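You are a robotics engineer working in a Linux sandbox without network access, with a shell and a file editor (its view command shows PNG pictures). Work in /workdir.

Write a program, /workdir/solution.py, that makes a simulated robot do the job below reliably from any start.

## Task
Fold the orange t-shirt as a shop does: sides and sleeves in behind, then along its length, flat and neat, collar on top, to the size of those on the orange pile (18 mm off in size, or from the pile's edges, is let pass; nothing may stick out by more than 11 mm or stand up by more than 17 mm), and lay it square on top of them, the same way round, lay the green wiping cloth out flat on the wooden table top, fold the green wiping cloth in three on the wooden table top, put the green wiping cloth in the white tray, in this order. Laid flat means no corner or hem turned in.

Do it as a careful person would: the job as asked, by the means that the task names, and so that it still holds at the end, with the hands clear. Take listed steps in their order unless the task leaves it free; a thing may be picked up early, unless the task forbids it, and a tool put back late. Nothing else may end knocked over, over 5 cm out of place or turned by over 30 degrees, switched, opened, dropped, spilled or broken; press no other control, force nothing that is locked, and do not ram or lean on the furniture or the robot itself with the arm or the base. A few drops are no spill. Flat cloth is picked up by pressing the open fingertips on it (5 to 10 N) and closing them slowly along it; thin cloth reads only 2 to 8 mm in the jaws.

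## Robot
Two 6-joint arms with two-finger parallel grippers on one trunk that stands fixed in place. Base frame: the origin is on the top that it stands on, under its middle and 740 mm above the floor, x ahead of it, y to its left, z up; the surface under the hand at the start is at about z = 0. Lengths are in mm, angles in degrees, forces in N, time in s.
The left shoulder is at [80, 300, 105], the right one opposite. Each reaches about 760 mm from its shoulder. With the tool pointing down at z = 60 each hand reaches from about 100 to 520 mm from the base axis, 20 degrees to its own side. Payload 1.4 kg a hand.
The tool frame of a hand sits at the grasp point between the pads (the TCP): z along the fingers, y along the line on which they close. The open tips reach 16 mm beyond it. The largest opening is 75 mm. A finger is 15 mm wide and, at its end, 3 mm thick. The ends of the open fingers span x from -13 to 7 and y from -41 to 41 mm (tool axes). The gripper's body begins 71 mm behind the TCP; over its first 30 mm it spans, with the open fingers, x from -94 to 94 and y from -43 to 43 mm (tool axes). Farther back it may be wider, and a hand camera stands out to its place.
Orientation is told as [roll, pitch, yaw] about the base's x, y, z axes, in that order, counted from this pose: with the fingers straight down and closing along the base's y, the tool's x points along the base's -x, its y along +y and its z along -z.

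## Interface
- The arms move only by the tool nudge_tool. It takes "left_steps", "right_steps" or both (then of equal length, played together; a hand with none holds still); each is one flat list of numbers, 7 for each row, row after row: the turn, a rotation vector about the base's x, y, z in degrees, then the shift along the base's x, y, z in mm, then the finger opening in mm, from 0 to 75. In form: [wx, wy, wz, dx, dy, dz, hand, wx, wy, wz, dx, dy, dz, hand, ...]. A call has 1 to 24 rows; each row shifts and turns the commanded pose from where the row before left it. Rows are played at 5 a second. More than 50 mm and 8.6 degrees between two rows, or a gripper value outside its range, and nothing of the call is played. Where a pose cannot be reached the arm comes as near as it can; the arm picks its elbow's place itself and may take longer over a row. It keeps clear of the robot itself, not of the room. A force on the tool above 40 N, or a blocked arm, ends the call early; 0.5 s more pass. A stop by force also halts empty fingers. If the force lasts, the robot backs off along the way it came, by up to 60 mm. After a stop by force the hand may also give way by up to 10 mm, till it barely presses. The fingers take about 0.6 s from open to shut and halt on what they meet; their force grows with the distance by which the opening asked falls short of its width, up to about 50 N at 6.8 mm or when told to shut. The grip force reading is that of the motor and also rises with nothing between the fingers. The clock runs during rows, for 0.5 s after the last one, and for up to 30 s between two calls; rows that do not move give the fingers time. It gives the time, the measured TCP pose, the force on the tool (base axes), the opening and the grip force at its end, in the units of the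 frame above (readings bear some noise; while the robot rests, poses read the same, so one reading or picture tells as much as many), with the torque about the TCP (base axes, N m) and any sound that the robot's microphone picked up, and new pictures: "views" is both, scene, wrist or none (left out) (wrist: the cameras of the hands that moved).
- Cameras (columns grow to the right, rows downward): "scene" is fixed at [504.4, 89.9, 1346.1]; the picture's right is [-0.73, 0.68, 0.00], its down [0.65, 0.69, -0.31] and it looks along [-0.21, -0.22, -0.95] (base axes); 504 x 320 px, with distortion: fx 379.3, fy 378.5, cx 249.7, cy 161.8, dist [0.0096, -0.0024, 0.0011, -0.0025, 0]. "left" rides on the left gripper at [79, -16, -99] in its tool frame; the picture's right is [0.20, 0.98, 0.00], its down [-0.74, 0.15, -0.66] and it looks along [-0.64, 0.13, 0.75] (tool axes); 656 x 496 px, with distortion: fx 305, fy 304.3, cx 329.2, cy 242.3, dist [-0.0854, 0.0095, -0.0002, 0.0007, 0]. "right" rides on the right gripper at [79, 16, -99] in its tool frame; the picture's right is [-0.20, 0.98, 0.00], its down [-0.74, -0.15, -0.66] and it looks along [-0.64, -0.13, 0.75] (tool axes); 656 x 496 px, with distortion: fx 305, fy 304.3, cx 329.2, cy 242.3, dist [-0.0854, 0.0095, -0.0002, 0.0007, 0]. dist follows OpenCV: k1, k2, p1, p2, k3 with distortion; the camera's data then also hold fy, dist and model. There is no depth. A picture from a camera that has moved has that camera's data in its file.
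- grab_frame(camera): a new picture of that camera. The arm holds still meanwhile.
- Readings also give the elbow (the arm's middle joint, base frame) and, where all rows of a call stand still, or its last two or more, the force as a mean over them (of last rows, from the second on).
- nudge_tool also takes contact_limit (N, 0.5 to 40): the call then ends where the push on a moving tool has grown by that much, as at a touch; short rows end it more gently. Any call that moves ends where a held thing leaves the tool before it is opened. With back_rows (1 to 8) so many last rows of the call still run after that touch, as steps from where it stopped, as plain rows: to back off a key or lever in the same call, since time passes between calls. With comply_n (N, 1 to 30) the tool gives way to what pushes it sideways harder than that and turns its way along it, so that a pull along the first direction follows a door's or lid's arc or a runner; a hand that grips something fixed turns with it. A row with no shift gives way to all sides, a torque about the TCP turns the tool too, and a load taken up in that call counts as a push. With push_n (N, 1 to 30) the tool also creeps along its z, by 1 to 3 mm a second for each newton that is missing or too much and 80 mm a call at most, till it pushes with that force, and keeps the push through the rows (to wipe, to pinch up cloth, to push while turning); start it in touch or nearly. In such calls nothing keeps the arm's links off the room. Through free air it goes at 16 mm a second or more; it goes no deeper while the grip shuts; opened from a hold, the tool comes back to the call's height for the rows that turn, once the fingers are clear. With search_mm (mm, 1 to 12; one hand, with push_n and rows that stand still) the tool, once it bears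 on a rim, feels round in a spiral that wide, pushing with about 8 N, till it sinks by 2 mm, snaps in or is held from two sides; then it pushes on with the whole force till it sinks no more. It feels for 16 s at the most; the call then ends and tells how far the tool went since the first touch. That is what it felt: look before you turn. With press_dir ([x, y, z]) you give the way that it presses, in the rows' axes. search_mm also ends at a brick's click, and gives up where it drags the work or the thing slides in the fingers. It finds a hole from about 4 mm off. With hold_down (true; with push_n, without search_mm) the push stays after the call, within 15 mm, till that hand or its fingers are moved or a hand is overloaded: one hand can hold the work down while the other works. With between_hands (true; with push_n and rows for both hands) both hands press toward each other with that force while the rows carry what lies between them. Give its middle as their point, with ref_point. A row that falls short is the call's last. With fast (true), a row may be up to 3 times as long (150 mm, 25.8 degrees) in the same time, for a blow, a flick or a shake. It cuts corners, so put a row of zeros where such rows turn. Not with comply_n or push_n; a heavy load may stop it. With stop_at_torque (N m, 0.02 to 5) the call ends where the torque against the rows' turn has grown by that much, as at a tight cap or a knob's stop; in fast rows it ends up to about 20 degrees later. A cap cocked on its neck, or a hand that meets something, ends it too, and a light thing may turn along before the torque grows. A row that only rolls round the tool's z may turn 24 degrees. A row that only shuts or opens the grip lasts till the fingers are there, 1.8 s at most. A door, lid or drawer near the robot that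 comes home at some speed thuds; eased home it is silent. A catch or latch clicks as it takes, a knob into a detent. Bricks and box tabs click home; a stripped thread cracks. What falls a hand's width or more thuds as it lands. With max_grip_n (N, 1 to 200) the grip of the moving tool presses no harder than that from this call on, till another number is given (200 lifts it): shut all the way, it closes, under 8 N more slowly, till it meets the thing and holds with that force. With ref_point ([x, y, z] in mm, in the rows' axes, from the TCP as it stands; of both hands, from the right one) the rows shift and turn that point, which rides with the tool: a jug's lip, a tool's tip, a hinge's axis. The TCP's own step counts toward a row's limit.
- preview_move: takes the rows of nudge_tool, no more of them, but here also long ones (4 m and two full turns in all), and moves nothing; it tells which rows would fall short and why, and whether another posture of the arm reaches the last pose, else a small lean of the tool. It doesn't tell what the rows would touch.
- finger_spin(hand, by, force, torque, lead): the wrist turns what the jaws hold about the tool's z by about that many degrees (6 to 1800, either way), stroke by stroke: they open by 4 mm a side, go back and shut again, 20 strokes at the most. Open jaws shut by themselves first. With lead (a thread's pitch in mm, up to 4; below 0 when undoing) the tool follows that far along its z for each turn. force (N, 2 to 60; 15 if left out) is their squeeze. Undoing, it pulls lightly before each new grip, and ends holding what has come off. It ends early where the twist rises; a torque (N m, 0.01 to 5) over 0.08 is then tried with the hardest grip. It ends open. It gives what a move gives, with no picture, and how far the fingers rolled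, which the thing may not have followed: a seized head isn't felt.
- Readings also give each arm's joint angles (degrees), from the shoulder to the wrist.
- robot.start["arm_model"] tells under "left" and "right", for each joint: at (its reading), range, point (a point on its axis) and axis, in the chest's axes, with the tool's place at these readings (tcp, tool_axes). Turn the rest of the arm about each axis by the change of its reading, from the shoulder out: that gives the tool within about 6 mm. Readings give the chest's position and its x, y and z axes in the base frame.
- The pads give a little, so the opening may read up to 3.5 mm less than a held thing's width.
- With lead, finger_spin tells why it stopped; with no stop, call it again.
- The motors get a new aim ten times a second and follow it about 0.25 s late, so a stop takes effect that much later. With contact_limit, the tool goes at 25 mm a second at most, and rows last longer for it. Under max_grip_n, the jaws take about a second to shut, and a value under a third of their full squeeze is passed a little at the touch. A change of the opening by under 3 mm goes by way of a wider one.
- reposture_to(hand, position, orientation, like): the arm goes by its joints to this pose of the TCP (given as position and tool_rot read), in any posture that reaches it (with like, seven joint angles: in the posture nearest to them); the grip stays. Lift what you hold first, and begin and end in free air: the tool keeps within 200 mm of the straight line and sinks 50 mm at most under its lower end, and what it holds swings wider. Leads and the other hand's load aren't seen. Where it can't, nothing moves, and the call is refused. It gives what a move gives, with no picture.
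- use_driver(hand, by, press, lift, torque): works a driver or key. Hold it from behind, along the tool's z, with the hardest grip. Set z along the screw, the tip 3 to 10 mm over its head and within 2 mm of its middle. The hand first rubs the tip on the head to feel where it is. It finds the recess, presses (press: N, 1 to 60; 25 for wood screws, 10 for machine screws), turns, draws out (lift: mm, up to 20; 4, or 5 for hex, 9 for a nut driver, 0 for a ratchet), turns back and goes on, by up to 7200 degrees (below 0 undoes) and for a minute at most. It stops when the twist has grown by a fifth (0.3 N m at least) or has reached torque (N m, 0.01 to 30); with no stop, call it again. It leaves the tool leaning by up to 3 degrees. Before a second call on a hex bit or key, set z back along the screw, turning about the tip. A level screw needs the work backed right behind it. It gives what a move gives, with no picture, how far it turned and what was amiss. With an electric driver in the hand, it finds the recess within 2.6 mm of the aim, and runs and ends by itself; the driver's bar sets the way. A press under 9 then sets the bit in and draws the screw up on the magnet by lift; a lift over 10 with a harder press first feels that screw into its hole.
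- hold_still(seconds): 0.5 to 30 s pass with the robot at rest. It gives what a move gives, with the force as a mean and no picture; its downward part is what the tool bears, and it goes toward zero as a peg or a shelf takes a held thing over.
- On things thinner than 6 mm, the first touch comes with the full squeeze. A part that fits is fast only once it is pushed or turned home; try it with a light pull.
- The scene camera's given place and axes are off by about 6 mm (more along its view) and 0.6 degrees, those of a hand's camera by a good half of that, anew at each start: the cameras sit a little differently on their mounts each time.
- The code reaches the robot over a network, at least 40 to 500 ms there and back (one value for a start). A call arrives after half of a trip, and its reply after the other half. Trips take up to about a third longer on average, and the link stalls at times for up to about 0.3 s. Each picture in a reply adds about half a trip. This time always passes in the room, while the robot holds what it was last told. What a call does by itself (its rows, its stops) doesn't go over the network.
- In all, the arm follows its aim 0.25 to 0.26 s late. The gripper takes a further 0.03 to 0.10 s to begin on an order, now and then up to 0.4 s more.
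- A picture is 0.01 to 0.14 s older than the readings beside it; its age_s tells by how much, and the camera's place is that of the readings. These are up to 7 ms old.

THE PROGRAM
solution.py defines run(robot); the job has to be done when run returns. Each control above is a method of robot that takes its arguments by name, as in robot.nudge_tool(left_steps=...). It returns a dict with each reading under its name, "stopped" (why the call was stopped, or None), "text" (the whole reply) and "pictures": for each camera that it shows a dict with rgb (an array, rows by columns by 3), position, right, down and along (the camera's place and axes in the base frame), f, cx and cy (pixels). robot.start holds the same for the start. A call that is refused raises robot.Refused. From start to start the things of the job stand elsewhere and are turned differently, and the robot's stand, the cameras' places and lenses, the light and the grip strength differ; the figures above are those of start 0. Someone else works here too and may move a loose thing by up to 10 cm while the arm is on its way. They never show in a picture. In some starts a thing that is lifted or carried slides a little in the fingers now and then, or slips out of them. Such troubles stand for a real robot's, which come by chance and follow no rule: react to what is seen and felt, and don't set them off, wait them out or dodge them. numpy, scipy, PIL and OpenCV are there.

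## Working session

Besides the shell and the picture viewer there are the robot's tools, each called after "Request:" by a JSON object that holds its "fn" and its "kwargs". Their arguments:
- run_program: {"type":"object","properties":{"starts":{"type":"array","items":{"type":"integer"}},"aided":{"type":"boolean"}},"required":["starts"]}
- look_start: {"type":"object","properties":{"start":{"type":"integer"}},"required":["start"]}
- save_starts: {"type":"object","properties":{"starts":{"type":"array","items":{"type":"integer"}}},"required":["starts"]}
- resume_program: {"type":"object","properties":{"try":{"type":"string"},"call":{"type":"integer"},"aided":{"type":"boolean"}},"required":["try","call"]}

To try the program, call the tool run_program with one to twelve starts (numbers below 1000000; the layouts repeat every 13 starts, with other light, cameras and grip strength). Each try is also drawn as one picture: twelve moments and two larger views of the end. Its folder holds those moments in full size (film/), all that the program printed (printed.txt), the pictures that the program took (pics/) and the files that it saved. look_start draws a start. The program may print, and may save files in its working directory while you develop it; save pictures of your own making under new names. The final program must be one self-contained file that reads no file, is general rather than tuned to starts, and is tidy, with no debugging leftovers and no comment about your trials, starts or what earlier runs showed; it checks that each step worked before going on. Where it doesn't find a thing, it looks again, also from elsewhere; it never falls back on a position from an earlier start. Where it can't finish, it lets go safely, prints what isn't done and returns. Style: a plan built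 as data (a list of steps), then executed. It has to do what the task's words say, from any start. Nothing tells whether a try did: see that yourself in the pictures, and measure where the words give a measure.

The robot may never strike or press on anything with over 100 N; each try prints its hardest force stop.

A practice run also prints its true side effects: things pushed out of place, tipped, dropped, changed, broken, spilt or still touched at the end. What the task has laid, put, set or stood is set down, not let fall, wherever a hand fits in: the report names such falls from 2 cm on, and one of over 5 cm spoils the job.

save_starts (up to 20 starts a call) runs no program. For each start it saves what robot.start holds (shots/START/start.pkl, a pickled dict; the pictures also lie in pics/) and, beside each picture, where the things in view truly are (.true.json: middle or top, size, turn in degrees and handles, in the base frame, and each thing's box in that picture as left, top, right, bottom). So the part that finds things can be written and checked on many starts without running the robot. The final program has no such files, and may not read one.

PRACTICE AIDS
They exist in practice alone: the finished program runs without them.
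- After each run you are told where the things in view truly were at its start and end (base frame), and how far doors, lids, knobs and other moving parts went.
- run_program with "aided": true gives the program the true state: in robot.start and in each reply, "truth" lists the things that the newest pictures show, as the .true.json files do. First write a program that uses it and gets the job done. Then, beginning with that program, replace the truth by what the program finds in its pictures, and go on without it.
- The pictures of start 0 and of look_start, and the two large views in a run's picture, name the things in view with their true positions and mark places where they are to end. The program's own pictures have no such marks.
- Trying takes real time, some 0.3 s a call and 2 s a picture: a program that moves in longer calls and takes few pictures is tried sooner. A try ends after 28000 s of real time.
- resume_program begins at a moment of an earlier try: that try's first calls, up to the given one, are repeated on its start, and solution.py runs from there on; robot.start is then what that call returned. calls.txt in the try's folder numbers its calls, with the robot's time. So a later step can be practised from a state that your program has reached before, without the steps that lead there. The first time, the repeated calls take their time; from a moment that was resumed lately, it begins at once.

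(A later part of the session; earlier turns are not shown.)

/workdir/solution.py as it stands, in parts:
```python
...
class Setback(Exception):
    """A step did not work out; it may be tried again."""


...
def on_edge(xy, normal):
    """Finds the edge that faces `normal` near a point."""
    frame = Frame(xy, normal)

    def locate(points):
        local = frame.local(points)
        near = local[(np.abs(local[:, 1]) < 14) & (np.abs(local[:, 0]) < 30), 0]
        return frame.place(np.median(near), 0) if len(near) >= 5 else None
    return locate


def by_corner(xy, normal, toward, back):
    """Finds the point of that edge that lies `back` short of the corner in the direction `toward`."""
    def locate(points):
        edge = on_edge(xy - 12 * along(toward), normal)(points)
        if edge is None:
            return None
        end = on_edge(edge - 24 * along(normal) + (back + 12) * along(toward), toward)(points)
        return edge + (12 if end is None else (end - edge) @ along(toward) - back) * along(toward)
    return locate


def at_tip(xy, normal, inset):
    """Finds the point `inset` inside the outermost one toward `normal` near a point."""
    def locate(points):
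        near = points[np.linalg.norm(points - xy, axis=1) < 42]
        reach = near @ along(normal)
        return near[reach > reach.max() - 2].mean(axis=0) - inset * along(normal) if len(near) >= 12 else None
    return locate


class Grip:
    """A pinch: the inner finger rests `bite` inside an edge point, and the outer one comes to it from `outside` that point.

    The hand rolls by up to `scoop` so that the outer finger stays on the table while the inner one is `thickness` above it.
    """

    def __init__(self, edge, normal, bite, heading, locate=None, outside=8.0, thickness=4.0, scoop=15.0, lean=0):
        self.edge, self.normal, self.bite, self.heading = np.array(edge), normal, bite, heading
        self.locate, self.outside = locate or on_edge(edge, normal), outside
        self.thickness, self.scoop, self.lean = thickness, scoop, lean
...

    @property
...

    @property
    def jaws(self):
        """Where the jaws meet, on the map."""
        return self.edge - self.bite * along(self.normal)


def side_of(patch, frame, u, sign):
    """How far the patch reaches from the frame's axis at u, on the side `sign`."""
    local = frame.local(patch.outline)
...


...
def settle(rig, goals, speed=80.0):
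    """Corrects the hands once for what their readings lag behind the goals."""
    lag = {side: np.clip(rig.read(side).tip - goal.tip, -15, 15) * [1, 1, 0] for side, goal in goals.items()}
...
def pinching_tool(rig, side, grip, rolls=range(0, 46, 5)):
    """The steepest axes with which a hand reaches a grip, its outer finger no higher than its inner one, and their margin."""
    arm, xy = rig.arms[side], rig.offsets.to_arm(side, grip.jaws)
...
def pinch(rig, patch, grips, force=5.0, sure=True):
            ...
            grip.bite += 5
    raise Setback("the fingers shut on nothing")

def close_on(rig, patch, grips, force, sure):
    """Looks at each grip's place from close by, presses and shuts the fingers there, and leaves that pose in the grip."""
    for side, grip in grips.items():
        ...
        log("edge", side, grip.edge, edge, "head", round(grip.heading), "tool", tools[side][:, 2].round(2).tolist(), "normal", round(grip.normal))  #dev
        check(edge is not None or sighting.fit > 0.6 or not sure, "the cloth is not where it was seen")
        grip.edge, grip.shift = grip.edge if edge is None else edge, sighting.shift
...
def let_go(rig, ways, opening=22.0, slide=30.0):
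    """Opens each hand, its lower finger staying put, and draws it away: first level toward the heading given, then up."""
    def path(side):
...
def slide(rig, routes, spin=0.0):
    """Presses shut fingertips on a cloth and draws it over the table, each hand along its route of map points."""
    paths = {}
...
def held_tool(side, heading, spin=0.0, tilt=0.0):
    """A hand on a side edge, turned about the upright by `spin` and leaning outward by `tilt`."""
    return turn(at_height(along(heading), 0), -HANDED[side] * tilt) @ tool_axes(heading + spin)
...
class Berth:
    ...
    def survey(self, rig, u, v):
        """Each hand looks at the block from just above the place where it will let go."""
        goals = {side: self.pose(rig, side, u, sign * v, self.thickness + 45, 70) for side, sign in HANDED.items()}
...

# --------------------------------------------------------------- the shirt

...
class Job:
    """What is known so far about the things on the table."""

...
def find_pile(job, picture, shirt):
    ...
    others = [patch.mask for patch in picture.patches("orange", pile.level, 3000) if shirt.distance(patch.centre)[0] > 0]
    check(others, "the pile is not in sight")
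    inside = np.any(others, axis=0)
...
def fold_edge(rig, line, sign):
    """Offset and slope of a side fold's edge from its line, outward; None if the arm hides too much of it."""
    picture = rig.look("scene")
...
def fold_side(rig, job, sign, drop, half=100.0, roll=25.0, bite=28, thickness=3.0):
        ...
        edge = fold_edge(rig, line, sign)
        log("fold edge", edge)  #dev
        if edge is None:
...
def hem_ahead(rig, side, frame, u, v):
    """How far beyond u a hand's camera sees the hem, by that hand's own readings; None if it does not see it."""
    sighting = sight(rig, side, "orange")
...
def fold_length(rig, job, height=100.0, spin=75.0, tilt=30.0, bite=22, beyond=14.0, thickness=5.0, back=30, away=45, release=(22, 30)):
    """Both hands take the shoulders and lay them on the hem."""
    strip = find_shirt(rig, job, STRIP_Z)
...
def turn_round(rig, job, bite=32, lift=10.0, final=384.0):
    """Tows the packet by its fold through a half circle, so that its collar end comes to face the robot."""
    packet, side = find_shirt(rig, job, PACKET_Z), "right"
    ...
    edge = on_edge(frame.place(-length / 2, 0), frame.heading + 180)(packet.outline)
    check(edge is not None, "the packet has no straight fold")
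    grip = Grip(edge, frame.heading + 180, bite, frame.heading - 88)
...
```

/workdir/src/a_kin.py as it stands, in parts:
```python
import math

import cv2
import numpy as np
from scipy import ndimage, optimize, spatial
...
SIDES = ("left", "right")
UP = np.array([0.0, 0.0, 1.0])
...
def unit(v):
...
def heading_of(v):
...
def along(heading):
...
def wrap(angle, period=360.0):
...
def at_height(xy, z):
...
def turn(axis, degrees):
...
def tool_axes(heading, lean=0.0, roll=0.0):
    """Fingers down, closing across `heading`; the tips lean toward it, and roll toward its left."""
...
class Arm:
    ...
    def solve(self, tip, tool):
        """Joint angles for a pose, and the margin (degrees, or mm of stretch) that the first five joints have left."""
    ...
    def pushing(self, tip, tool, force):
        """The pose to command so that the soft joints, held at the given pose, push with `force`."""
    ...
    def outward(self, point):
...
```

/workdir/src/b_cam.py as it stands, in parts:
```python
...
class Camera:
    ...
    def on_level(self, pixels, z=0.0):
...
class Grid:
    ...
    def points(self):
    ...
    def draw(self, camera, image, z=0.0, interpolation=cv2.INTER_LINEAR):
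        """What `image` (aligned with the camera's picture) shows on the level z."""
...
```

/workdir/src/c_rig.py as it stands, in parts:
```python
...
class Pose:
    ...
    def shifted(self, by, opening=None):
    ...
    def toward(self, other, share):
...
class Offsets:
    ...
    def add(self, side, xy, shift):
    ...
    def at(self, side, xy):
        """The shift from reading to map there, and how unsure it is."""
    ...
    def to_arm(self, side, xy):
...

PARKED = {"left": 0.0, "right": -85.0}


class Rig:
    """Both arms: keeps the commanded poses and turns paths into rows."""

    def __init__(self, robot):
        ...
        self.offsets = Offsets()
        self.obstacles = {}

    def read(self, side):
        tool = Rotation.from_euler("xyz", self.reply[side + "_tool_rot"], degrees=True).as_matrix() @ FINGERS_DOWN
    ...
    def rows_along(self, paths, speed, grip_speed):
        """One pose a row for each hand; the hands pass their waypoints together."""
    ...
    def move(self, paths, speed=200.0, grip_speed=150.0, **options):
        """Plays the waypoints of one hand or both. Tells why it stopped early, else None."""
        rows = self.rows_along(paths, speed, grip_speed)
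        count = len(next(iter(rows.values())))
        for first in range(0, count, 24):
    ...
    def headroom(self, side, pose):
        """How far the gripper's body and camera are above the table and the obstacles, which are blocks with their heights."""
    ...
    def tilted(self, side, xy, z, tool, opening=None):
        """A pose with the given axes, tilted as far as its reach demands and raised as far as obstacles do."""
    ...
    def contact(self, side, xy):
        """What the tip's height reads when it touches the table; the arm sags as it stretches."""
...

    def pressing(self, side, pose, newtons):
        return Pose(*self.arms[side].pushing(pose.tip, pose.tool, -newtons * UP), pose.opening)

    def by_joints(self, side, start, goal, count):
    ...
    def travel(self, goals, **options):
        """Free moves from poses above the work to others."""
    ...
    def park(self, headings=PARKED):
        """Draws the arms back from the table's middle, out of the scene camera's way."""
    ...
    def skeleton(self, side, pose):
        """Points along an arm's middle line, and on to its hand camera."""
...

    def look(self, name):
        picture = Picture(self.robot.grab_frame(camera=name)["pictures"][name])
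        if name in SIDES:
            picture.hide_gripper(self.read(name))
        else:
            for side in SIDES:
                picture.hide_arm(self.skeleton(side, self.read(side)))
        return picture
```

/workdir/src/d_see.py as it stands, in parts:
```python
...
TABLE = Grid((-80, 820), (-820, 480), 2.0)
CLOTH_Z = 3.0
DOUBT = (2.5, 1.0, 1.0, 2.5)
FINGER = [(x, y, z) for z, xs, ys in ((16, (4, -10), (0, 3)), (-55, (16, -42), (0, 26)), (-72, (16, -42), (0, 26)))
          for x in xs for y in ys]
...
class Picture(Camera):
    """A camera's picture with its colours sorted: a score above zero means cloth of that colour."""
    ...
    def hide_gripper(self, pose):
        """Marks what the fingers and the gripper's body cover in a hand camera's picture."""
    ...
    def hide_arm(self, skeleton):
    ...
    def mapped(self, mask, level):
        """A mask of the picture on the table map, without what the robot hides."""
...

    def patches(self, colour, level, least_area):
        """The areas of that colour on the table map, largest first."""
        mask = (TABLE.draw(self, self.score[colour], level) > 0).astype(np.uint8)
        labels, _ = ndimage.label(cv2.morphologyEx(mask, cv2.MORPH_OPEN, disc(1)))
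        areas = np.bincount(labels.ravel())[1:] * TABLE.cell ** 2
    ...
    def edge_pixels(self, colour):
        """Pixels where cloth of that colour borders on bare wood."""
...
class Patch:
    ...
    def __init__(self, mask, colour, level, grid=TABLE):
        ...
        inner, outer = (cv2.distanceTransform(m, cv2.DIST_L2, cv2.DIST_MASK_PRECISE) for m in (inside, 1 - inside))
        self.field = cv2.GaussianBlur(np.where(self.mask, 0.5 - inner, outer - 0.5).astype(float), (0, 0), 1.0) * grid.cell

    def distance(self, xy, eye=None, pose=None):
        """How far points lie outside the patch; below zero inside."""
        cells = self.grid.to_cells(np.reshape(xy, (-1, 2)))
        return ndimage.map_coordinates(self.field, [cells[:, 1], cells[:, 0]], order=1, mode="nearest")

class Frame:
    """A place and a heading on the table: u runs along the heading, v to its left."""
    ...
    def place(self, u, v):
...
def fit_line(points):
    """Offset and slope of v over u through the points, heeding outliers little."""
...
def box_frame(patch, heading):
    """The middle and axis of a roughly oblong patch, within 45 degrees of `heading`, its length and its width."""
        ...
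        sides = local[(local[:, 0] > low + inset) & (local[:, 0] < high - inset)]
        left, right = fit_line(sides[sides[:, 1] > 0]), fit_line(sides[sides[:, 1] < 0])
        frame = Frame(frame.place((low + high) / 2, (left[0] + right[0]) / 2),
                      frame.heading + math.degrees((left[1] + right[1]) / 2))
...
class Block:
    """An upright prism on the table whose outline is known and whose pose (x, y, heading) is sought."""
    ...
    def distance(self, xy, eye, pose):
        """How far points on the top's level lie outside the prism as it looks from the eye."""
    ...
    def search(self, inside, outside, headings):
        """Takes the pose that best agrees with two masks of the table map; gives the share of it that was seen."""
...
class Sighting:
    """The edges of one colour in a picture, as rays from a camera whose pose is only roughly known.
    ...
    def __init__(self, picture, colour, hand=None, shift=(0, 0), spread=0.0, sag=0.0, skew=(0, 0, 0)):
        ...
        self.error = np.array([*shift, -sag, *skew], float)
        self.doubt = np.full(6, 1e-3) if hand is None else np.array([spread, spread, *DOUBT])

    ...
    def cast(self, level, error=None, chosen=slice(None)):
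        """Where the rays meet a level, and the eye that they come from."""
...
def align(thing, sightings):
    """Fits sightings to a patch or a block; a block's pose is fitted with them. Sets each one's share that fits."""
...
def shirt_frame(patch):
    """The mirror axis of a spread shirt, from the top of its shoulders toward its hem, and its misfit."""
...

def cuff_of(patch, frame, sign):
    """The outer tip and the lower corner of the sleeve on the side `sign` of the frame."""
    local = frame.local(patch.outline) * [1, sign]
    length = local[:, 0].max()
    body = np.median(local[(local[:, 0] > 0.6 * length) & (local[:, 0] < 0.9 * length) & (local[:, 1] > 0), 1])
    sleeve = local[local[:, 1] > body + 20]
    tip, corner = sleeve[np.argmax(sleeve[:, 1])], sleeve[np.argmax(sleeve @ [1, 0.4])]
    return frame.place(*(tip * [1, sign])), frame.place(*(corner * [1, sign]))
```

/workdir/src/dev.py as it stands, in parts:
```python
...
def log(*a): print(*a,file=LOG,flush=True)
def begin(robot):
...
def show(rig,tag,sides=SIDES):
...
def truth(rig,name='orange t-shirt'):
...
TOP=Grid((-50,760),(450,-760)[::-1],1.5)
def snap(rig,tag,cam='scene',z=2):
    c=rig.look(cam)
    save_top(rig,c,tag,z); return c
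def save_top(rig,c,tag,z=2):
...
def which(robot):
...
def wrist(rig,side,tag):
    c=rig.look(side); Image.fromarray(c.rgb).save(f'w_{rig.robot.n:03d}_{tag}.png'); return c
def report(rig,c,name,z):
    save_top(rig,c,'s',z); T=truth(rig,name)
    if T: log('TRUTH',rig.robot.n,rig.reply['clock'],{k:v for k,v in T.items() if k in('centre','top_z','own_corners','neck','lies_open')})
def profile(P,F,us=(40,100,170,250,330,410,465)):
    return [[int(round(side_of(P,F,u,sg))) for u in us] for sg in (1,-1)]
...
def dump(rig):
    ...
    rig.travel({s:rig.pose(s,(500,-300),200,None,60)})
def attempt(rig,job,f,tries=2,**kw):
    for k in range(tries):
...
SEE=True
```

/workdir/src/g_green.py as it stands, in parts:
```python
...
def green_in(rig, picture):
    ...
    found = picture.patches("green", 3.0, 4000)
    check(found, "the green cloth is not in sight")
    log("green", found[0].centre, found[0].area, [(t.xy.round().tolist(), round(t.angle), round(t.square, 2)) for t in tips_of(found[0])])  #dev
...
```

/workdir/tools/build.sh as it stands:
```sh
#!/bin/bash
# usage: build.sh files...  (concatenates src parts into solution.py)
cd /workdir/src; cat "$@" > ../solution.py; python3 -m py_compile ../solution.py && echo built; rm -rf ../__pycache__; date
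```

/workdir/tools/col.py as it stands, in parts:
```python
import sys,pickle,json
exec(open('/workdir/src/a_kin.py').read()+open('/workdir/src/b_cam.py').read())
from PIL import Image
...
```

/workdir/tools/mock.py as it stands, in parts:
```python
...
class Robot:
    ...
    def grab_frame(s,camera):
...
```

View /workdir/v/a.png

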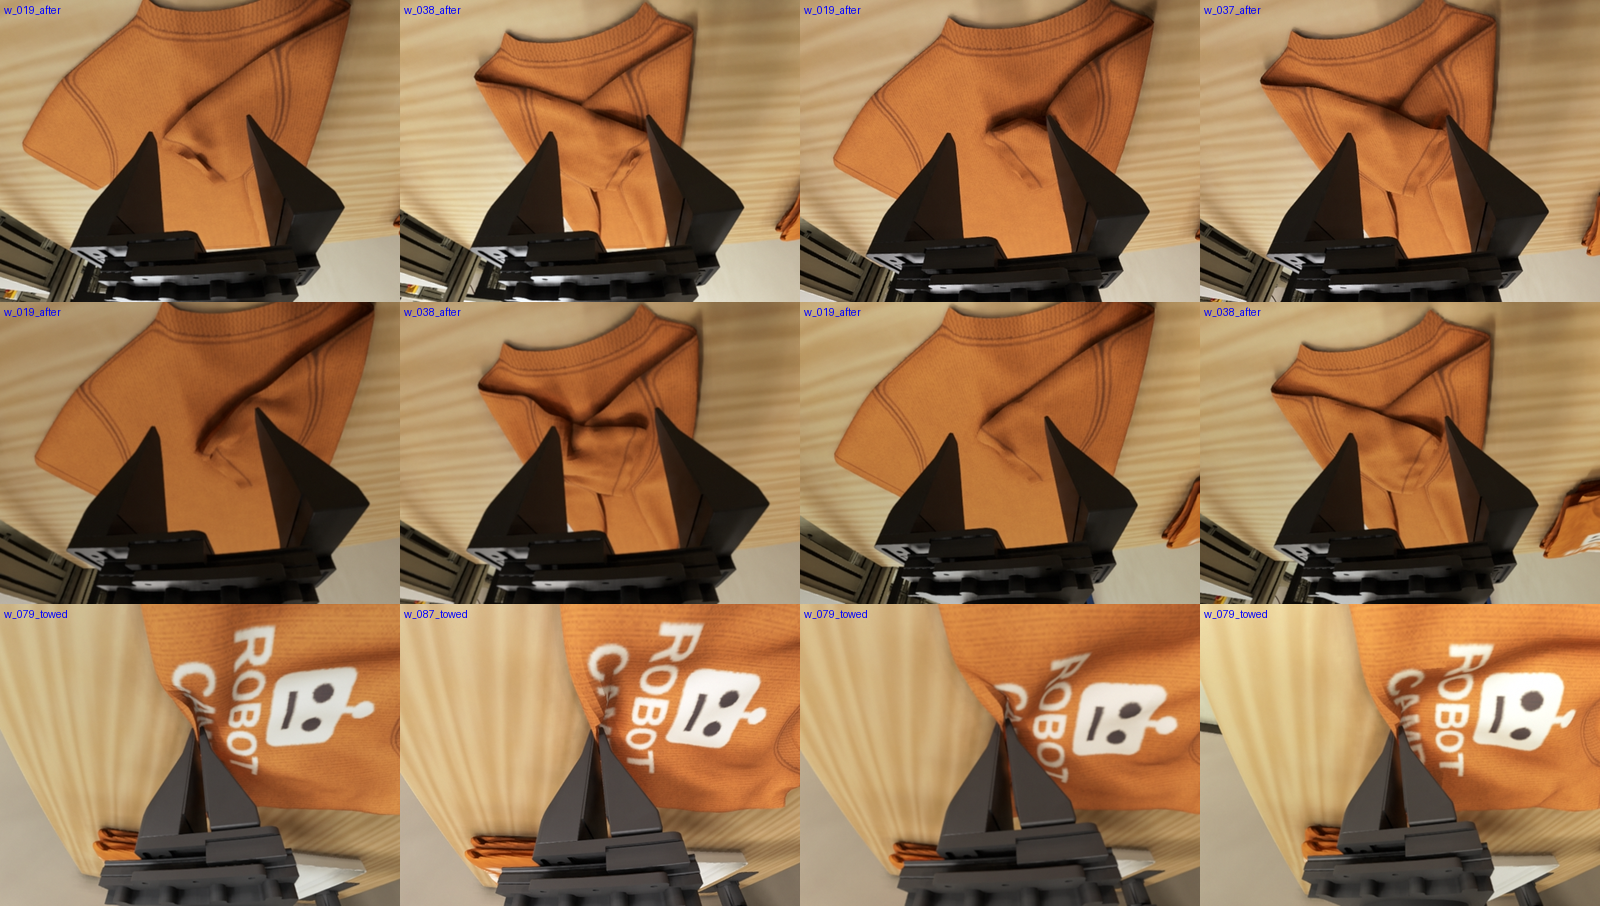

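```bash
cd /workdir; cp -r src old/src_019pre; python3 - <<'E'
import re
p='src/a_kin.py'; s=open(p).read()
s=s.replace("import math\n","import math\nfrom functools import partial\nfrom typing import Callable, NamedTuple\n",1)
open(p,'w').write(s)

p='src/c_rig.py'; s=open(p).read()
s=s.replace('''    def pressing(self, side, pose, newtons):
        return Pose(*self.arms[side].pushing(pose.tip, pose.tool, -newtons * UP), pose.opening)
''','''    def droop(self, pose):
        """How a leaning hand hangs in the play of its joints, unseen by the readings: a turn in the tool's axes."""
        pull = np.cross(pose.tool[:, 2], -UP)
        return pose.tool.T @ unit(pull) * 3.5 * math.tanh(np.linalg.norm(pull) / 0.25)

    def pressing(self, side, pose, newtons, sideways=(0, 0)):
        return Pose(*self.arms[side].pushing(pose.tip, pose.tool, at_height(sideways, -newtons)), pose.opening)
''')
s=s.replace('''PARKED = {"left": 0.0, "right": -85.0}
''','''PARKED = {"left": 0.0, "right": -85.0}
PARKED_AHEAD = {"left": 0.0, "right": 35.0}
PARKED_RIGHT = {"left": -70.0, "right": -85.0}
LOOKOUTS = (("left", (400, 200)), ("right", (420, -230)), ("right", (230, -540)))
''')
s+='''
    def views(self, parking):
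        """Pictures of the table: from the scene camera with the arms here and there, then from the hands held high."""
        for headings in [parking] + [other for other in (PARKED, PARKED_AHEAD, PARKED_RIGHT) if other is not parking]:
            self.park(headings)
            yield self.look("scene")
        for side, xy in LOOKOUTS:
            self.park()
            self.travel({side: self.pose(side, xy, 300, lean=30)})
            yield self.look(side)
'''
open(p,'w').write(s)

p='src/d_see.py'; s=open(p).read()
s=s.replace("DOUBT = (2.5, 1.0, 1.0, 2.5)\n","")
s=s.replace("np.array([spread, spread, *DOUBT])","np.array([spread, spread, 3.0, 1.7, 1.7, 3.0])")
open(p,'w').write(s)
E
cat > src/e_hand.py <<'E'


# ---------------------------------------------------------------- handling

HOVER = 42.0
HELD = 0.6
HANDED = {"left": 1, "right": -1}
FREE_TABLE = np.array([380.0, -230.0])


class Setback(Exception):
    """A step did not work out; it may be tried again."""


def check(condition, otherwise):
    if not condition:
        raise Setback(otherwise)


def ease(t):
    return (1 - math.cos(math.pi * t)) / 2


def seek(rig, finder, what, parking=PARKED):
    """What `finder` makes of the first view in which it finds the thing."""
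    for picture in rig.views(parking):
        found = finder(picture)
        if found is not None:
            return found
        log("not found", what)  #dev
    raise Setback(what + " is not in sight")


def on_edge(xy, normal):
    """Finds the edge that faces `normal` near a point."""
    frame = Frame(xy, normal)

    def locate(points):
        local = frame.local(points)
        near = local[(np.abs(local[:, 1]) < 14) & (np.abs(local[:, 0]) < 30), 0]
        return frame.place(np.median(near), 0) if len(near) >= 5 else None
    return locate


def by_corner(xy, normal, toward, back):
    """Finds the point of that edge that lies `back` short of the corner in the direction `toward`."""
    def locate(points):
        edge = on_edge(xy - 12 * along(toward), normal)(points)
        if edge is None:
            return None
        end = on_edge(edge - 24 * along(normal) + (back + 12) * along(toward), toward)(points)
        return edge + (12 if end is None else (end - edge) @ along(toward) - back) * along(toward)
    return locate


def at_tip(xy, normal, inset):
    """Finds the point `inset` inside the outermost one toward `normal` near a point."""
    def locate(points):
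        near = points[np.linalg.norm(points - xy, axis=1) < 42]
        reach = near @ along(normal)
        return near[reach > reach.max() - 2].mean(axis=0) - inset * along(normal) if len(near) >= 12 else None
    return locate


class Grip:
    """A pinch: the inner finger rests `bite` inside an edge point, and the outer one comes to it from `outside` that point.

    The hand rolls by up to `scoop` so that the outer finger stays on the table while the inner one is `thickness` above it.
    It presses down with `force`, and inward with `lead` against the outer finger's friction. A hold reads `least` or more.
    """

    def __init__(self, edge, normal, bite, heading, locate=None, outside=8.0, thickness=4.0, scoop=15.0, lean=0,
                 force=6.0, lead=0.0, least=HELD):
        self.edge, self.normal, self.bite, self.heading = np.array(edge), normal, bite, heading
        self.locate, self.outside = locate or on_edge(edge, normal), outside
        self.thickness, self.scoop, self.lean = thickness, scoop, lean
        self.force, self.lead, self.least = force, lead, least
        self.pose = self.shift = None

    @property
    def span(self):
        return min((self.bite + self.outside) / abs(along(self.heading + 90) @ along(self.normal)), 74)

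    @property
    def jaws(self):
        """Where the jaws meet, on the map."""
        return self.edge - self.bite * along(self.normal)


def side_of(patch, frame, u, sign):
    """How far the patch reaches from the frame's axis at u, on the side `sign`."""
    local = frame.local(patch.outline)
    return (local[np.abs(local[:, 0] - u) < 8, 1] * sign).max(initial=0)


def sight(rig, side, colour):
    hand = rig.read(side)
    return Sighting(rig.look(side), colour, hand, *rig.offsets.at(side, hand.tip), 0.6 * rig.contact(side, hand.tip), rig.droop(hand))


def learn(rig, side, sighting):
    """Keeps what a sighting tells of the map, unless it fits badly or is so far off that the thing must have moved."""
    expected, doubt = rig.offsets.at(side, sighting.pivot)
    log("reg", side, sighting.pivot, "pred", expected, round(doubt), sighting.error, round(sighting.fit, 2))  #dev
    if sighting.fit > 0.6 and np.linalg.norm(sighting.shift - expected) < 3 * doubt:
        rig.offsets.add(side, sighting.pivot[:2] + sighting.shift, sighting.shift)


def carry(rig, paths, **options):
    """Moves hands that hold cloth, and makes sure that they still do."""
    stop = rig.move(paths, **options)
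    show(rig, "carry", paths)  #dev
    check(stop is None, stop)
    check(all(rig.read(side).opening > HELD for side in paths), "the cloth slipped from the fingers")


def settle(rig, goals, speed=80.0):
    """Corrects the hands once for what their readings lag behind the goals."""
    lag = {side: np.clip(rig.read(side).tip - goal.tip, -15, 15) * [1, 1, 0] for side, goal in goals.items()}
    if max(np.linalg.norm(v) for v in lag.values()) > 3:
        rig.move({side: [rig.aim[side].shifted(-lag[side])] for side in goals}, speed=speed)
        show(rig, "settled", goals)  #dev


def pinching_tool(rig, side, grip, rolls=range(0, 46, 5)):
    """The steepest axes with which a hand reaches a grip, its outer finger no higher than its inner one, and their margin."""
    arm, xy = rig.arms[side], rig.offsets.to_arm(side, grip.jaws)
    inward = -np.sign(along(grip.heading + 90) @ along(grip.normal))
    best, most = None, -math.inf
    for lean, roll in sorted(((lean, roll) for lean in range(grip.lean, 46, 3) for roll in rolls), key=lambda tilt: math.hypot(*tilt)):
        tool, shut = (tool_axes(grip.heading, lean, inward * angle) for angle in (roll, max(roll, grip.scoop)))
        room = min(min(margin, 119 - abs(q[5])) for q, margin in (arm.solve(at_height(xy, HOVER + 8), tool), arm.solve(at_height(xy, 5), shut)))
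        if room > most:
            room = min(room, rig.headroom(side, Pose(at_height(xy, 0), shut)) - 3)
        if room > most:
            best, most = tool, room
        if most > 5:
            break
    return best, most


def pinch(rig, patch, grips, sure=True):
    """Takes hold of a cloth with one hand or both; a hand that catches too little tries again, deeper and rolled otherwise."""
    for thicker in (3, -5, None):
        close_on(rig, patch, grips, sure)
        grips = {side: grip for side, grip in grips.items() if rig.read(side).opening < (grip.least if thicker else HELD)}
        if not grips:
            return
        log("MISS", list(grips))  #dev
        let_go(rig, {side: grip.normal for side, grip in grips.items()}, 22, 8)
        for grip in grips.values():
            grip.bite, grip.thickness = grip.bite + 4, max(grip.thickness + (thicker or 0), 0)
    raise Setback("the fingers shut on nothing")


def close_on(rig, patch, grips, sure):
    """Looks at each grip's place from close by, presses and shuts the fingers there, and leaves that pose in the grip."""
    for side, grip in grips.items():
        grip.shift = rig.offsets.at(side, grip.jaws)[0]
    tools = {side: pinching_tool(rig, side, grip)[0] for side, grip in grips.items()}

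    def pose(side, share=0.0, height=0.0):
        grip, tool = grips[side], tools[side]
        opening, sign = grip.span * (1 - share), np.sign(tool[:2, 1] @ along(grip.normal))
        roll = min(math.degrees(math.asin(min(grip.thickness / max(opening, 1), 1))), grip.scoop)
        tool = turn(np.cross(UP, sign * tool[:, 1]), max(roll + math.degrees(math.asin(sign * tool[2, 1])), 0)) @ tool
        outer = sign * tool[:, 1]
        xy = grip.jaws - grip.shift + opening * outer[:2]
        return Pose(at_height(xy, rig.contact(side, xy) + height) - outer * opening / 2, tool, opening)

    def pressed(side, share, effort=1.0):
        grip = grips[side]
        lead = -grip.lead * min(4 * share, 1) * along(grip.normal)
        return rig.pressing(side, pose(side, share).shifted(-lag[side]), effort * grip.force, lead)

    stop = rig.travel({side: pose(side, 0, HOVER) for side in grips})
    show(rig, "above", grips)  #dev
    check(stop is None, stop)
    for side, grip in grips.items():
        sighting = sight(rig, side, patch.colour)
        align(patch, [sighting])
        if sure:
            learn(rig, side, sighting)
        edge = grip.locate(sighting.cast(patch.level)[0])
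        log("edge", side, grip.edge, edge, "head", round(grip.heading), "tool", tools[side][:, 2].round(2).tolist(), "normal", round(grip.normal), "fit", round(sighting.fit, 2))  #dev
        check(edge is not None or sighting.fit > 0.6 or not sure, "the cloth is not where it was seen")
        grip.edge, grip.shift = grip.edge if edge is None else edge, sighting.shift
    rig.move({side: [pose(side, 0, 26), pose(side, 0, 14)] for side in grips})
    lag = {side: np.clip(rig.read(side).tip - rig.aim[side].tip, -12, 12) * [1, 1, 0] for side in grips}
    rig.move({side: [pressed(side, 0, 0), pressed(side, 0, 0.8)] for side in grips})
    show(rig, "press", grips); [wrist(rig, s, "press") for s in grips if SEE]  #dev
    shares = np.linspace(0, 1, math.ceil(min(grip.span for grip in grips.values()) / 6) + 1)[1:]
    rig.move({side: [pressed(side, share) for share in shares] for side in grips}, speed=400)
    show(rig, "shut", grips); [wrist(rig, s, "shut") for s in grips if SEE]  #dev
    for side, grip in grips.items():
        grip.pose = pose(side, 1)
    rig.move({side: [grip.pose.shifted(8 * UP)] for side, grip in grips.items()})
    show(rig, "held", grips)  #dev


def let_go(rig, ways, opening=22.0, slide=30.0):
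    """Opens each hand, its lower finger staying put, and draws it away: first level toward the heading given, then up."""
    def path(side):
        start, way = rig.aim[side], at_height(along(ways[side]), 0)
        rise = abs(start.tool[2, 1]) * opening / 2
        return [start.shifted(way + rise * UP, opening), start.shifted(slide * way + (rise + 2) * UP, opening),
                start.shifted((slide + 6) * way + 55 * UP, opening)]

    if rig.move({side: path(side) for side in ways}, grip_speed=60, speed=120):
        rig.move({side: path(side) for side in ways}, grip_speed=60, speed=120)
    show(rig, "free", ways)  #dev


def put_down(rig):
    """Lowers whatever the hands hold to the free part of the table, lets go, and raises the hands."""
    shut = [side for side in SIDES if rig.aim[side].opening < 5]
    holding = [side for side in shut if rig.read(side).opening > HELD]
    if holding:
        middle = np.mean([rig.aim[side].tip for side in shut], axis=0)
        way = FREE_TABLE - middle[:2] if middle[1] > -60 else np.zeros(2)
        if way.any():
            for shift in (0 * way, way):
                rig.move({side: [rig.tilted(side, rig.aim[side].tip[:2] + shift, 340, rig.aim[side].tool)] for side in shut})
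        rig.move({side: [rig.tilted(side, rig.aim[side].tip[:2], 20, rig.aim[side].tool)] for side in holding})
        let_go(rig, {side: 90 * HANDED[side] for side in holding})
    low = [side for side in SIDES if rig.aim[side].tip[2] < 120]
    if low:
        rig.move({side: [rig.tilted(side, rig.aim[side].tip[:2], 125, rig.aim[side].tool, 22)] for side in low})


def slide(rig, routes, spin=0.0):
    """Presses shut fingertips on a cloth and draws it over the table, each hand along its route of map points."""
    paths = {}
    for side, route in routes.items():
        route = [rig.offsets.to_arm(side, xy) for xy in route]
        route = route[:1] + [b + 11 * unit(b - a) for a, b in zip(route, route[1:])]
        spots = route[:1] + [xy for a, b in zip(route, route[1:]) for xy in np.linspace(a, b, 6)[1:]]
        close = min(np.linalg.norm(xy - rig.arms[side].base[:2]) for xy in route) < 195
        heading = rig.arms[side].outward(np.mean(route, axis=0)) + 80 * close
        poses = [rig.pose(side, xy, rig.contact(side, xy), heading + spin * k / (len(spots) - 1), 0) for k, xy in enumerate(spots)]
        paths[side] = [poses[0].shifted(50 * UP), poses[0]] + [rig.pressing(side, pose, 5.0) for pose in poses] + [poses[-1].shifted(50 * UP)]
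    stop = rig.travel({side: path[0] for side, path in paths.items()})
    stop = stop or rig.move({side: path[1:] for side, path in paths.items()}, speed=120)
    show(rig, "slid", routes)  #dev
    check(stop is None, stop)


def held_tool(side, heading, spin=0.0, tilt=0.0):
    """A hand on a side edge, turned about the upright by `spin` and leaning outward by `tilt`."""
    return turn(at_height(along(heading), 0), -HANDED[side] * tilt) @ tool_axes(heading + spin)


class Berth:
    """Where a folded cloth is to lie: on a block at the height `top`. `tool` gives a hand's axes for the cloth's heading."""

    def __init__(self, block, top, thickness, tool, offset=(0.0, 0.0)):
        self.block, self.top, self.thickness, self.tool = block, top, thickness, tool
        self.offset, self.shifts = offset, {}

    def pose(self, rig, side, u, v, z, opening=0):
        xy = self.block.frame.place(u + self.offset[0], v + self.offset[1])
        shift = rig.offsets.at(side, xy)[0] + self.shifts.get(side, 0)
        return rig.tilted(side, xy - shift, self.top + z + rig.contact(side, xy), self.tool(side, self.block.frame.heading), opening)

    def survey(self, rig, u, v):
        """Each hand looks at the block from just above the place where it will let go."""
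        goals = {side: self.pose(rig, side, u, sign * v, self.thickness + 35, 70) for side, sign in HANDED.items()}
        stop = rig.travel({side: rig.tilted(side, goal.tip[:2] + [-60, -40], goal.tip[2] + 60, goal.tool, 70) for side, goal in goals.items()})
        stop = stop or rig.travel(goals)
        show(rig, "survey")  #dev
        check(stop is None, stop)
        sightings = {side: sight(rig, side, self.block.colour) for side in SIDES}
        before = self.block.pose
        align(self.block, list(sightings.values()))
        log("block", before, self.block.pose, [t for t in rig.reply.get("truth", []) if t["name"].startswith(("folded", "white"))][:1])  #dev
        for side, sighting in sightings.items():
            learn(rig, side, sighting)
        for side, sighting in sightings.items():
            self.shifts[side] = (sighting.shift - rig.offsets.at(side, sighting.pivot[:2] + sighting.shift)[0]) * (sighting.fit > 0.4)
        rig.travel({side: rig.pose(side, xy, 150, -30 * HANDED[side], 70) for side, xy in (("left", (400, -40)), ("right", (420, -270)))})
        check(max(sighting.fit for sighting in sightings.values()) > 0.4 and np.linalg.norm((self.block.pose - before)[:2]) < 45,
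              "the place for the cloth is not where it was seen")


def hand_over(rig, grips, frame, length, berth, drag, drop, tension=3.0):
    """Lifts a folded cloth by one end till it hangs, sets its free end on the berth's near side and draws it out from there."""
    end = np.sign(frame.local(grips["left"].jaws)[0])
    local = {side: frame.local(grip.jaws) * [end, 1] + [0, tension * HANDED[side]] for side, grip in grips.items()}
    hang = length / 2 + np.mean([at[0] for at in local.values()])
    log("jaws", local, "hang", round(hang))  #dev

    def lifted(side, share, z):
        start = grips[side].pose
        tool = start.toward(Pose(start.tip, berth.tool(side, frame.heading), 0), share).tool
        return rig.tilted(side, start.tip[:2] + [-end * 0.6 * hang * share ** 2, tension * HANDED[side]] @ frame.axes, z, tool, 0)

    def laid(side, short, z):
        return berth.pose(rig, side, local[side][0] - short, local[side][1], z)

    carry(rig, {side: [lifted(side, share, 15 + share * hang) for share in (0.25, 0.5, 0.75, 1)]
                + [lifted(side, 1, berth.top + berth.thickness + hang + 20)] for side in grips}, speed=170)
    snap(rig, "hang"); [wrist(rig, s, "hang") for s in grips]  #dev
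    rig.obstacles[berth.block] = berth.top + berth.thickness
    carry(rig, {side: [laid(side, hang + drag, hang + berth.thickness + 14)] for side in grips}, speed=200)
    path = [(hang + drag, hang + 14), *np.linspace((hang + drag - 12, hang - 6), (34, drop + 16), 6), (12, drop + 4), (0, drop)]
    carry(rig, {side: [laid(side, short, z) for short, z in path] for side in grips}, speed=130)
    settle(rig, {side: laid(side, 0, drop) for side in grips})
    snap(rig, "laid", z=berth.top); [wrist(rig, s, "laid") for s in grips]  #dev
E
```

```text
(no output)
```

```bash
cd /workdir; python3 - <<'E'
p='src/d_see.py'; s=open(p).read()
s=s.replace('''    def patches(self, colour, level, least_area):
        """The areas of that colour on the table map, largest first."""
        mask = (TABLE.draw(self, self.score[colour], level) > 0).astype(np.uint8)
''','''    def patches(self, colour, level, least_area, within=True):
        """The areas of that colour on the table map, largest first."""
        mask = ((TABLE.draw(self, self.score[colour], level) > 0) & within).astype(np.uint8)
''')
s=s.replace('''def cuff_of(patch, frame, sign):
    """The outer tip and the lower corner of the sleeve on the side `sign` of the frame."""
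    local = frame.local(patch.outline) * [1, sign]
    length = local[:, 0].max()
    body = np.median(local[(local[:, 0] > 0.6 * length) & (local[:, 0] < 0.9 * length) & (local[:, 1] > 0), 1])
    sleeve = local[local[:, 1] > body + 20]
    tip, corner = sleeve[np.argmax(sleeve[:, 1])], sleeve[np.argmax(sleeve @ [1, 0.4])]
    return frame.place(*(tip * [1, sign])), frame.place(*(corner * [1, sign]))''','''def cuff_of(patch, frame, sign):
    """The outer tip and the lower corner of the sleeve on the side `sign` of the frame; None if it is not spread out."""
    local = frame.local(patch.outline) * [1, sign]
    body = np.median([side_of(patch, frame, u, sign) for u in np.linspace(0.6, 0.9, 7) * local[:, 0].max()])
    if local[:, 1].max() < max(body + 55, 225):
        return None
    sleeve = local[local[:, 1] > body + 20]
    tip, corner = sleeve[np.argmax(sleeve[:, 1])], sleeve[np.argmax(sleeve @ [1, 0.4])]
    return frame.place(*(tip * [1, sign])), frame.place(*(corner * [1, sign]))


def side_of(patch, frame, u, sign):
    """How far the patch reaches from the frame's axis at u, on the side `sign`."""
    local = frame.local(patch.outline)
    return (local[np.abs(local[:, 0] - u) < 8, 1] * sign).max(initial=-100)''')
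s=s.replace('''        self.field = cv2.GaussianBlur(np.where(self.mask, 0.5 - inner, outer - 0.5).astype(float), (0, 0), 1.0) * grid.cell
''','''        self.field = cv2.GaussianBlur(np.where(self.mask, 0.5 - inner, outer - 0.5).astype(float), (0, 0), 1.0) * grid.cell

    def outermost(self, heading):
        reach = self.outline @ along(heading)
        return self.outline[reach > reach.max() - 2].mean(axis=0)
''')
s=s.replace('''        left, right = fit_line(sides[sides[:, 1] > 0]), fit_line(sides[sides[:, 1] < 0])
''','''        middle = np.median(sides[:, 1].min() + sides[:, 1].max()) / 2
        left, right = fit_line(sides[sides[:, 1] > middle]), fit_line(sides[sides[:, 1] < middle])
''').replace("np.median(sides[:, 1].min() + sides[:, 1].max()) / 2","(sides[:, 1].min() + sides[:, 1].max()) / 2")
open(p,'w').write(s)
p='src/e_hand.py'; s=open(p).read()
a=s.index("def side_of("); b=s.index("def sight(")
s=s[:a]+s[b:]
open(p,'w').write(s)
p='src/c_rig.py'; s=open(p).read()
s=s.replace('''        self.obstacles = {}
''','''        self.obstacles = {}
        self.scene = None
''')
s=s.replace('''        rows = self.rows_along(paths, speed, grip_speed)
''','''        rows, self.scene = self.rows_along(paths, speed, grip_speed), None
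''')
a=s.index("    def look(self, name):"); b=s.index("    def views(")
s=s[:a]+'''    def look(self, name):
        """A camera's picture; that of the scene is kept till an arm moves."""
        if name == "scene" and self.scene:
            return self.scene
        picture = Picture(self.robot.grab_frame(camera=name)["pictures"][name])
        if name in SIDES:
            picture.hide_gripper(self.read(name))
        else:
            self.scene = picture
            for side in SIDES:
                picture.hide_arm(self.skeleton(side, self.read(side)))
            report(self, picture)  #dev
        return picture

'''+s[b:]
open(p,'w').write(s)
E
cat > src/f_shirt.py <<'E'


# --------------------------------------------------------------- the shirt

PILE_OUTLINE = ((122, 88), (100, 96), (50, 103), (-10, 107), (-75, 108), (-102, 98), (-120, 84))
PILE_TOP, PACKET_THICKNESS = 41.0, 24.0
STRIP_Z, PACKET_Z = 7.0, 10.0
HALF_WIDTH = 99.0


class Job:
    """What is known so far about the things on the table."""

    def __init__(self):
        self.pile = Block("orange", PILE_OUTLINE, 6.0, 33.0)
        self.shirt_at = self.axis = self.green_at = self.tray = None
        self.stacked = False


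def find_shirt(rig, job, level):
    """The shirt's patch on the table map; the pile is found along with it."""
    pile = job.pile

    def shirt_in(picture):
        clear = pile.pose is None or pile.distance(TABLE.points().reshape(-1, 2), picture.position, pile.pose).reshape(TABLE.shape) > 6
        found = picture.patches("orange", level, 100000 if job.shirt_at is None else 30000, clear)
        near = [patch for patch in found if job.shirt_at is None or np.linalg.norm(patch.centre - job.shirt_at) < 200]
        return near[0] if near else None

    def pile_in(picture):
        inside = picture.mapped(picture.score["orange"] > 0, pile.level) & (shirt.field > 12)
        before = pile.pose
        if pile.search(inside, picture.mapped(picture.wood, pile.level) & ~inside, np.arange(-42, 43, 3)) < 0.25:
            pile.pose = before
            return None
        align(pile, [Sighting(picture, "orange")])
        return pile

    shirt = seek(rig, shirt_in, "the shirt")
    job.shirt_at = shirt.centre
    rig.obstacles[seek(rig, pile_in, "the pile")] = PILE_TOP
    return shirt


def find_axis(rig, job, sign):
    """The shirt, and its axis: from its symmetry while it is spread, later from its folded left edge if that has moved."""
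    shirt = find_shirt(rig, job, CLOTH_Z)
    axis, misfit = shirt_frame(shirt) if sign > 0 else (job.axis, 0)
    if sign < 0:
        top = axis.local(shirt.outline)[:, 0].min()
        offset, slope = fit_line([(u, side_of(shirt, axis, top + u, 1) - HALF_WIDTH - 4) for u in np.linspace(70, 440, 12)])
        if max(abs(top), abs(offset), abs(offset + 480 * slope)) > 22:
            axis = Frame(axis.place(top, offset), axis.heading + math.degrees(slope))
    if job.axis is None or misfit < 3.5 and (sign < 0 or cuff_of(shirt, axis, sign)):
        job.axis = axis
    return shirt, job.axis


def side_is_in(rig, job, sign):
    shirt, axis = find_axis(rig, job, sign)
    log("side", sign, axis.origin, round(axis.heading, 1), profile(shirt, axis))  #dev
    return (axis.local(shirt.outline)[:, 1] * sign).max() < HALF_WIDTH + 26


def fold_edge(rig, line, sign):
    """Offset and slope of a side fold's edge from its line, outward; None if the arm hides too much of it."""
    picture = rig.look("scene")
    local = line.local(picture.on_level(picture.edge_pixels("orange"), STRIP_Z)) * [1, sign]
    local = local[(local[:, 0] > 60) & (local[:, 0] < 470) & (np.abs(local[:, 1] - 8) < 38)]
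    if len(local) < 18 or np.ptp(local[:, 0]) < 160:
        return None
    offset, slope = fit_line(local)
    return offset + 2, slope


def fold_side(rig, job, sign, drop):
    """Takes a sleeve by its cuff, or else what sticks out most, and lays it over in a low arc, which draws the side along."""
    (shirt, axis), side, short = find_axis(rig, job, sign), "right", 18.0
    cuff, normal = cuff_of(shirt, axis, sign), axis.heading + 90 * sign
    edge = np.mean(cuff, axis=0) if cuff else shirt.outermost(normal)
    if cuff:
        normal = heading_of(cuff[1] - cuff[0]) + 90 * sign
    grip = Grip(edge, normal, 28, wrap(normal + 90, 180), outside=12, thickness=3, scoop=10)
    pinch(rig, shirt, {side: grip})

    line = Frame(axis.place(0, sign * HALF_WIDTH), axis.heading)
    u, v = line.local(grip.jaws)
    start, z = grip.pose.tip[:2], grip.pose.tip[2]
    end, inward = rig.offsets.to_arm(side, line.place(u, -sign * max(sign * v - short, 20))), -sign * line.axes[1]
    heading = wrap(2 * line.heading - grip.heading)

    def pose(xy, height, share=1.0):
        tool = tool_axes(grip.heading + wrap(heading - grip.heading) * share, 0, sign * 25 * min(1, 1.5 * share))
        return rig.tilted(side, xy, z + height, tool, 0)

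    carry(rig, {side: [pose(start + (end - start) * ease(t), 10 + (drop - 3) * t + 0.38 * abs(v) * math.sin(math.pi * t), ease(t))
                       for t in np.linspace(0.1, 1, 10)]})
    for gain in (0.8, 1.0):
        edge = fold_edge(rig, line, sign)
        log("fold edge", edge)  #dev
        if edge is None:
            end = end + inward * short * (gain < 1)
            break
        offset, slope = edge
        end = end + inward * np.clip(2 * gain * (offset + slope * u), -4, 45) - line.axes[0] * np.clip(1.6 * slope * abs(v), -20, 20)
        carry(rig, {side: [pose(end, drop + 7 * (gain < 1))]}, speed=80)
    rig.move({side: [pose(end, drop)]}, speed=80)
    let_go(rig, {side: heading - 90 * sign}, 20, 55)


def find_strip(rig, job):
    """The shirt with both sides in, its length and its width. The job's axis then runs from its collar to its hem."""
    strip = find_shirt(rig, job, STRIP_Z)
    frame, length, width = box_frame(strip, job.axis.heading)
    check(length > 420 and width < 2 * HALF_WIDTH + 45, "the shirt does not lie in a strip")
    job.axis = Frame(frame.place(-length / 2, 0), frame.heading)
    return strip, length, width


def strip_reach(rig, axis, length, width):
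    """How near a strip's shoulder lies to the right arm, and how far its hem from the left one."""
    return (np.linalg.norm(axis.place(42, -width / 2 + 10) - rig.arms["right"].base[:2]),
            np.linalg.norm(axis.place(length - 45, width / 2 - 10) - rig.arms["left"].base[:2]))


def strip_in_reach(rig, job):
    strip, length, width = find_strip(rig, job)
    near, far = strip_reach(rig, job.axis, length, width)
    log("strip", job.axis.origin, round(job.axis.heading, 1), round(length), round(width), "near", round(near), "far", round(far), profile(strip, job.axis))  #dev
    return near > 187 and far < 690


def swing_strip(rig, job):
    """Slides the hem end of the strip to the left, as far as the pile lets it, till both hands reach both of its ends."""
    _, length, width = find_strip(rig, job)
    pivot, pile = job.axis.place(0.15 * length, 0), job.pile
    for heading in np.arange(0, 24.0):
        goal = Frame(pivot - 0.15 * length * along(heading), heading)
        while strip_reach(rig, goal, length, width)[0] < 208:
            goal = Frame(goal.place(3, 0), heading)
        edge = np.array([goal.place(u, width / 2) for u in np.linspace(0, length, 12)])
        if pile.distance(edge, at_height(pile.pose, 1000), pile.pose).min() < 45 or strip_reach(rig, goal, length, width)[1] < 645:
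            break
    spot = (0.75 * length, width / 2 - 25)
    slide(rig, {"right": [job.axis.place(*spot), goal.place(*spot)]}, goal.heading - job.axis.heading)
    job.shirt_at = goal.place(length / 2, 0)


def hem_ahead(rig, side, frame, u, v):
    """How far beyond u a hand's camera sees the hem, by that hand's own readings; None if it does not see it."""
    sighting = sight(rig, side, "orange")
    local = (frame.local(sighting.cast(STRIP_Z)[0] - sighting.shift) - [u, v]) * [1, HANDED[side]]
    near = local[(np.abs(local[:, 0]) < 30) & (local[:, 1] > -70) & (local[:, 1] < 8), 0]
    return float(np.median(near)) if len(near) >= 25 else None


def fold_length(rig, job, spin=75.0, bite=20, beyond=-2.0, thickness=6.0, back=30, wider=4.0, release=(30, 30)):
    """Both hands take the shoulders and lay them on the hem."""
    strip, length, _ = find_strip(rig, job)
    frame, grips = job.axis, {}
    for side, sign in HANDED.items():
        normal, edge = frame.heading + 90 * sign, frame.place(back, sign * side_of(strip, frame, back + 16, sign))
        grips[side] = Grip(edge, normal, bite, frame.heading, by_corner(edge, normal, frame.heading + 180, back),
                           outside=10, thickness=thickness, force=5.0, lead=2.0 * (side == "left"))
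    pinch(rig, strip, grips)
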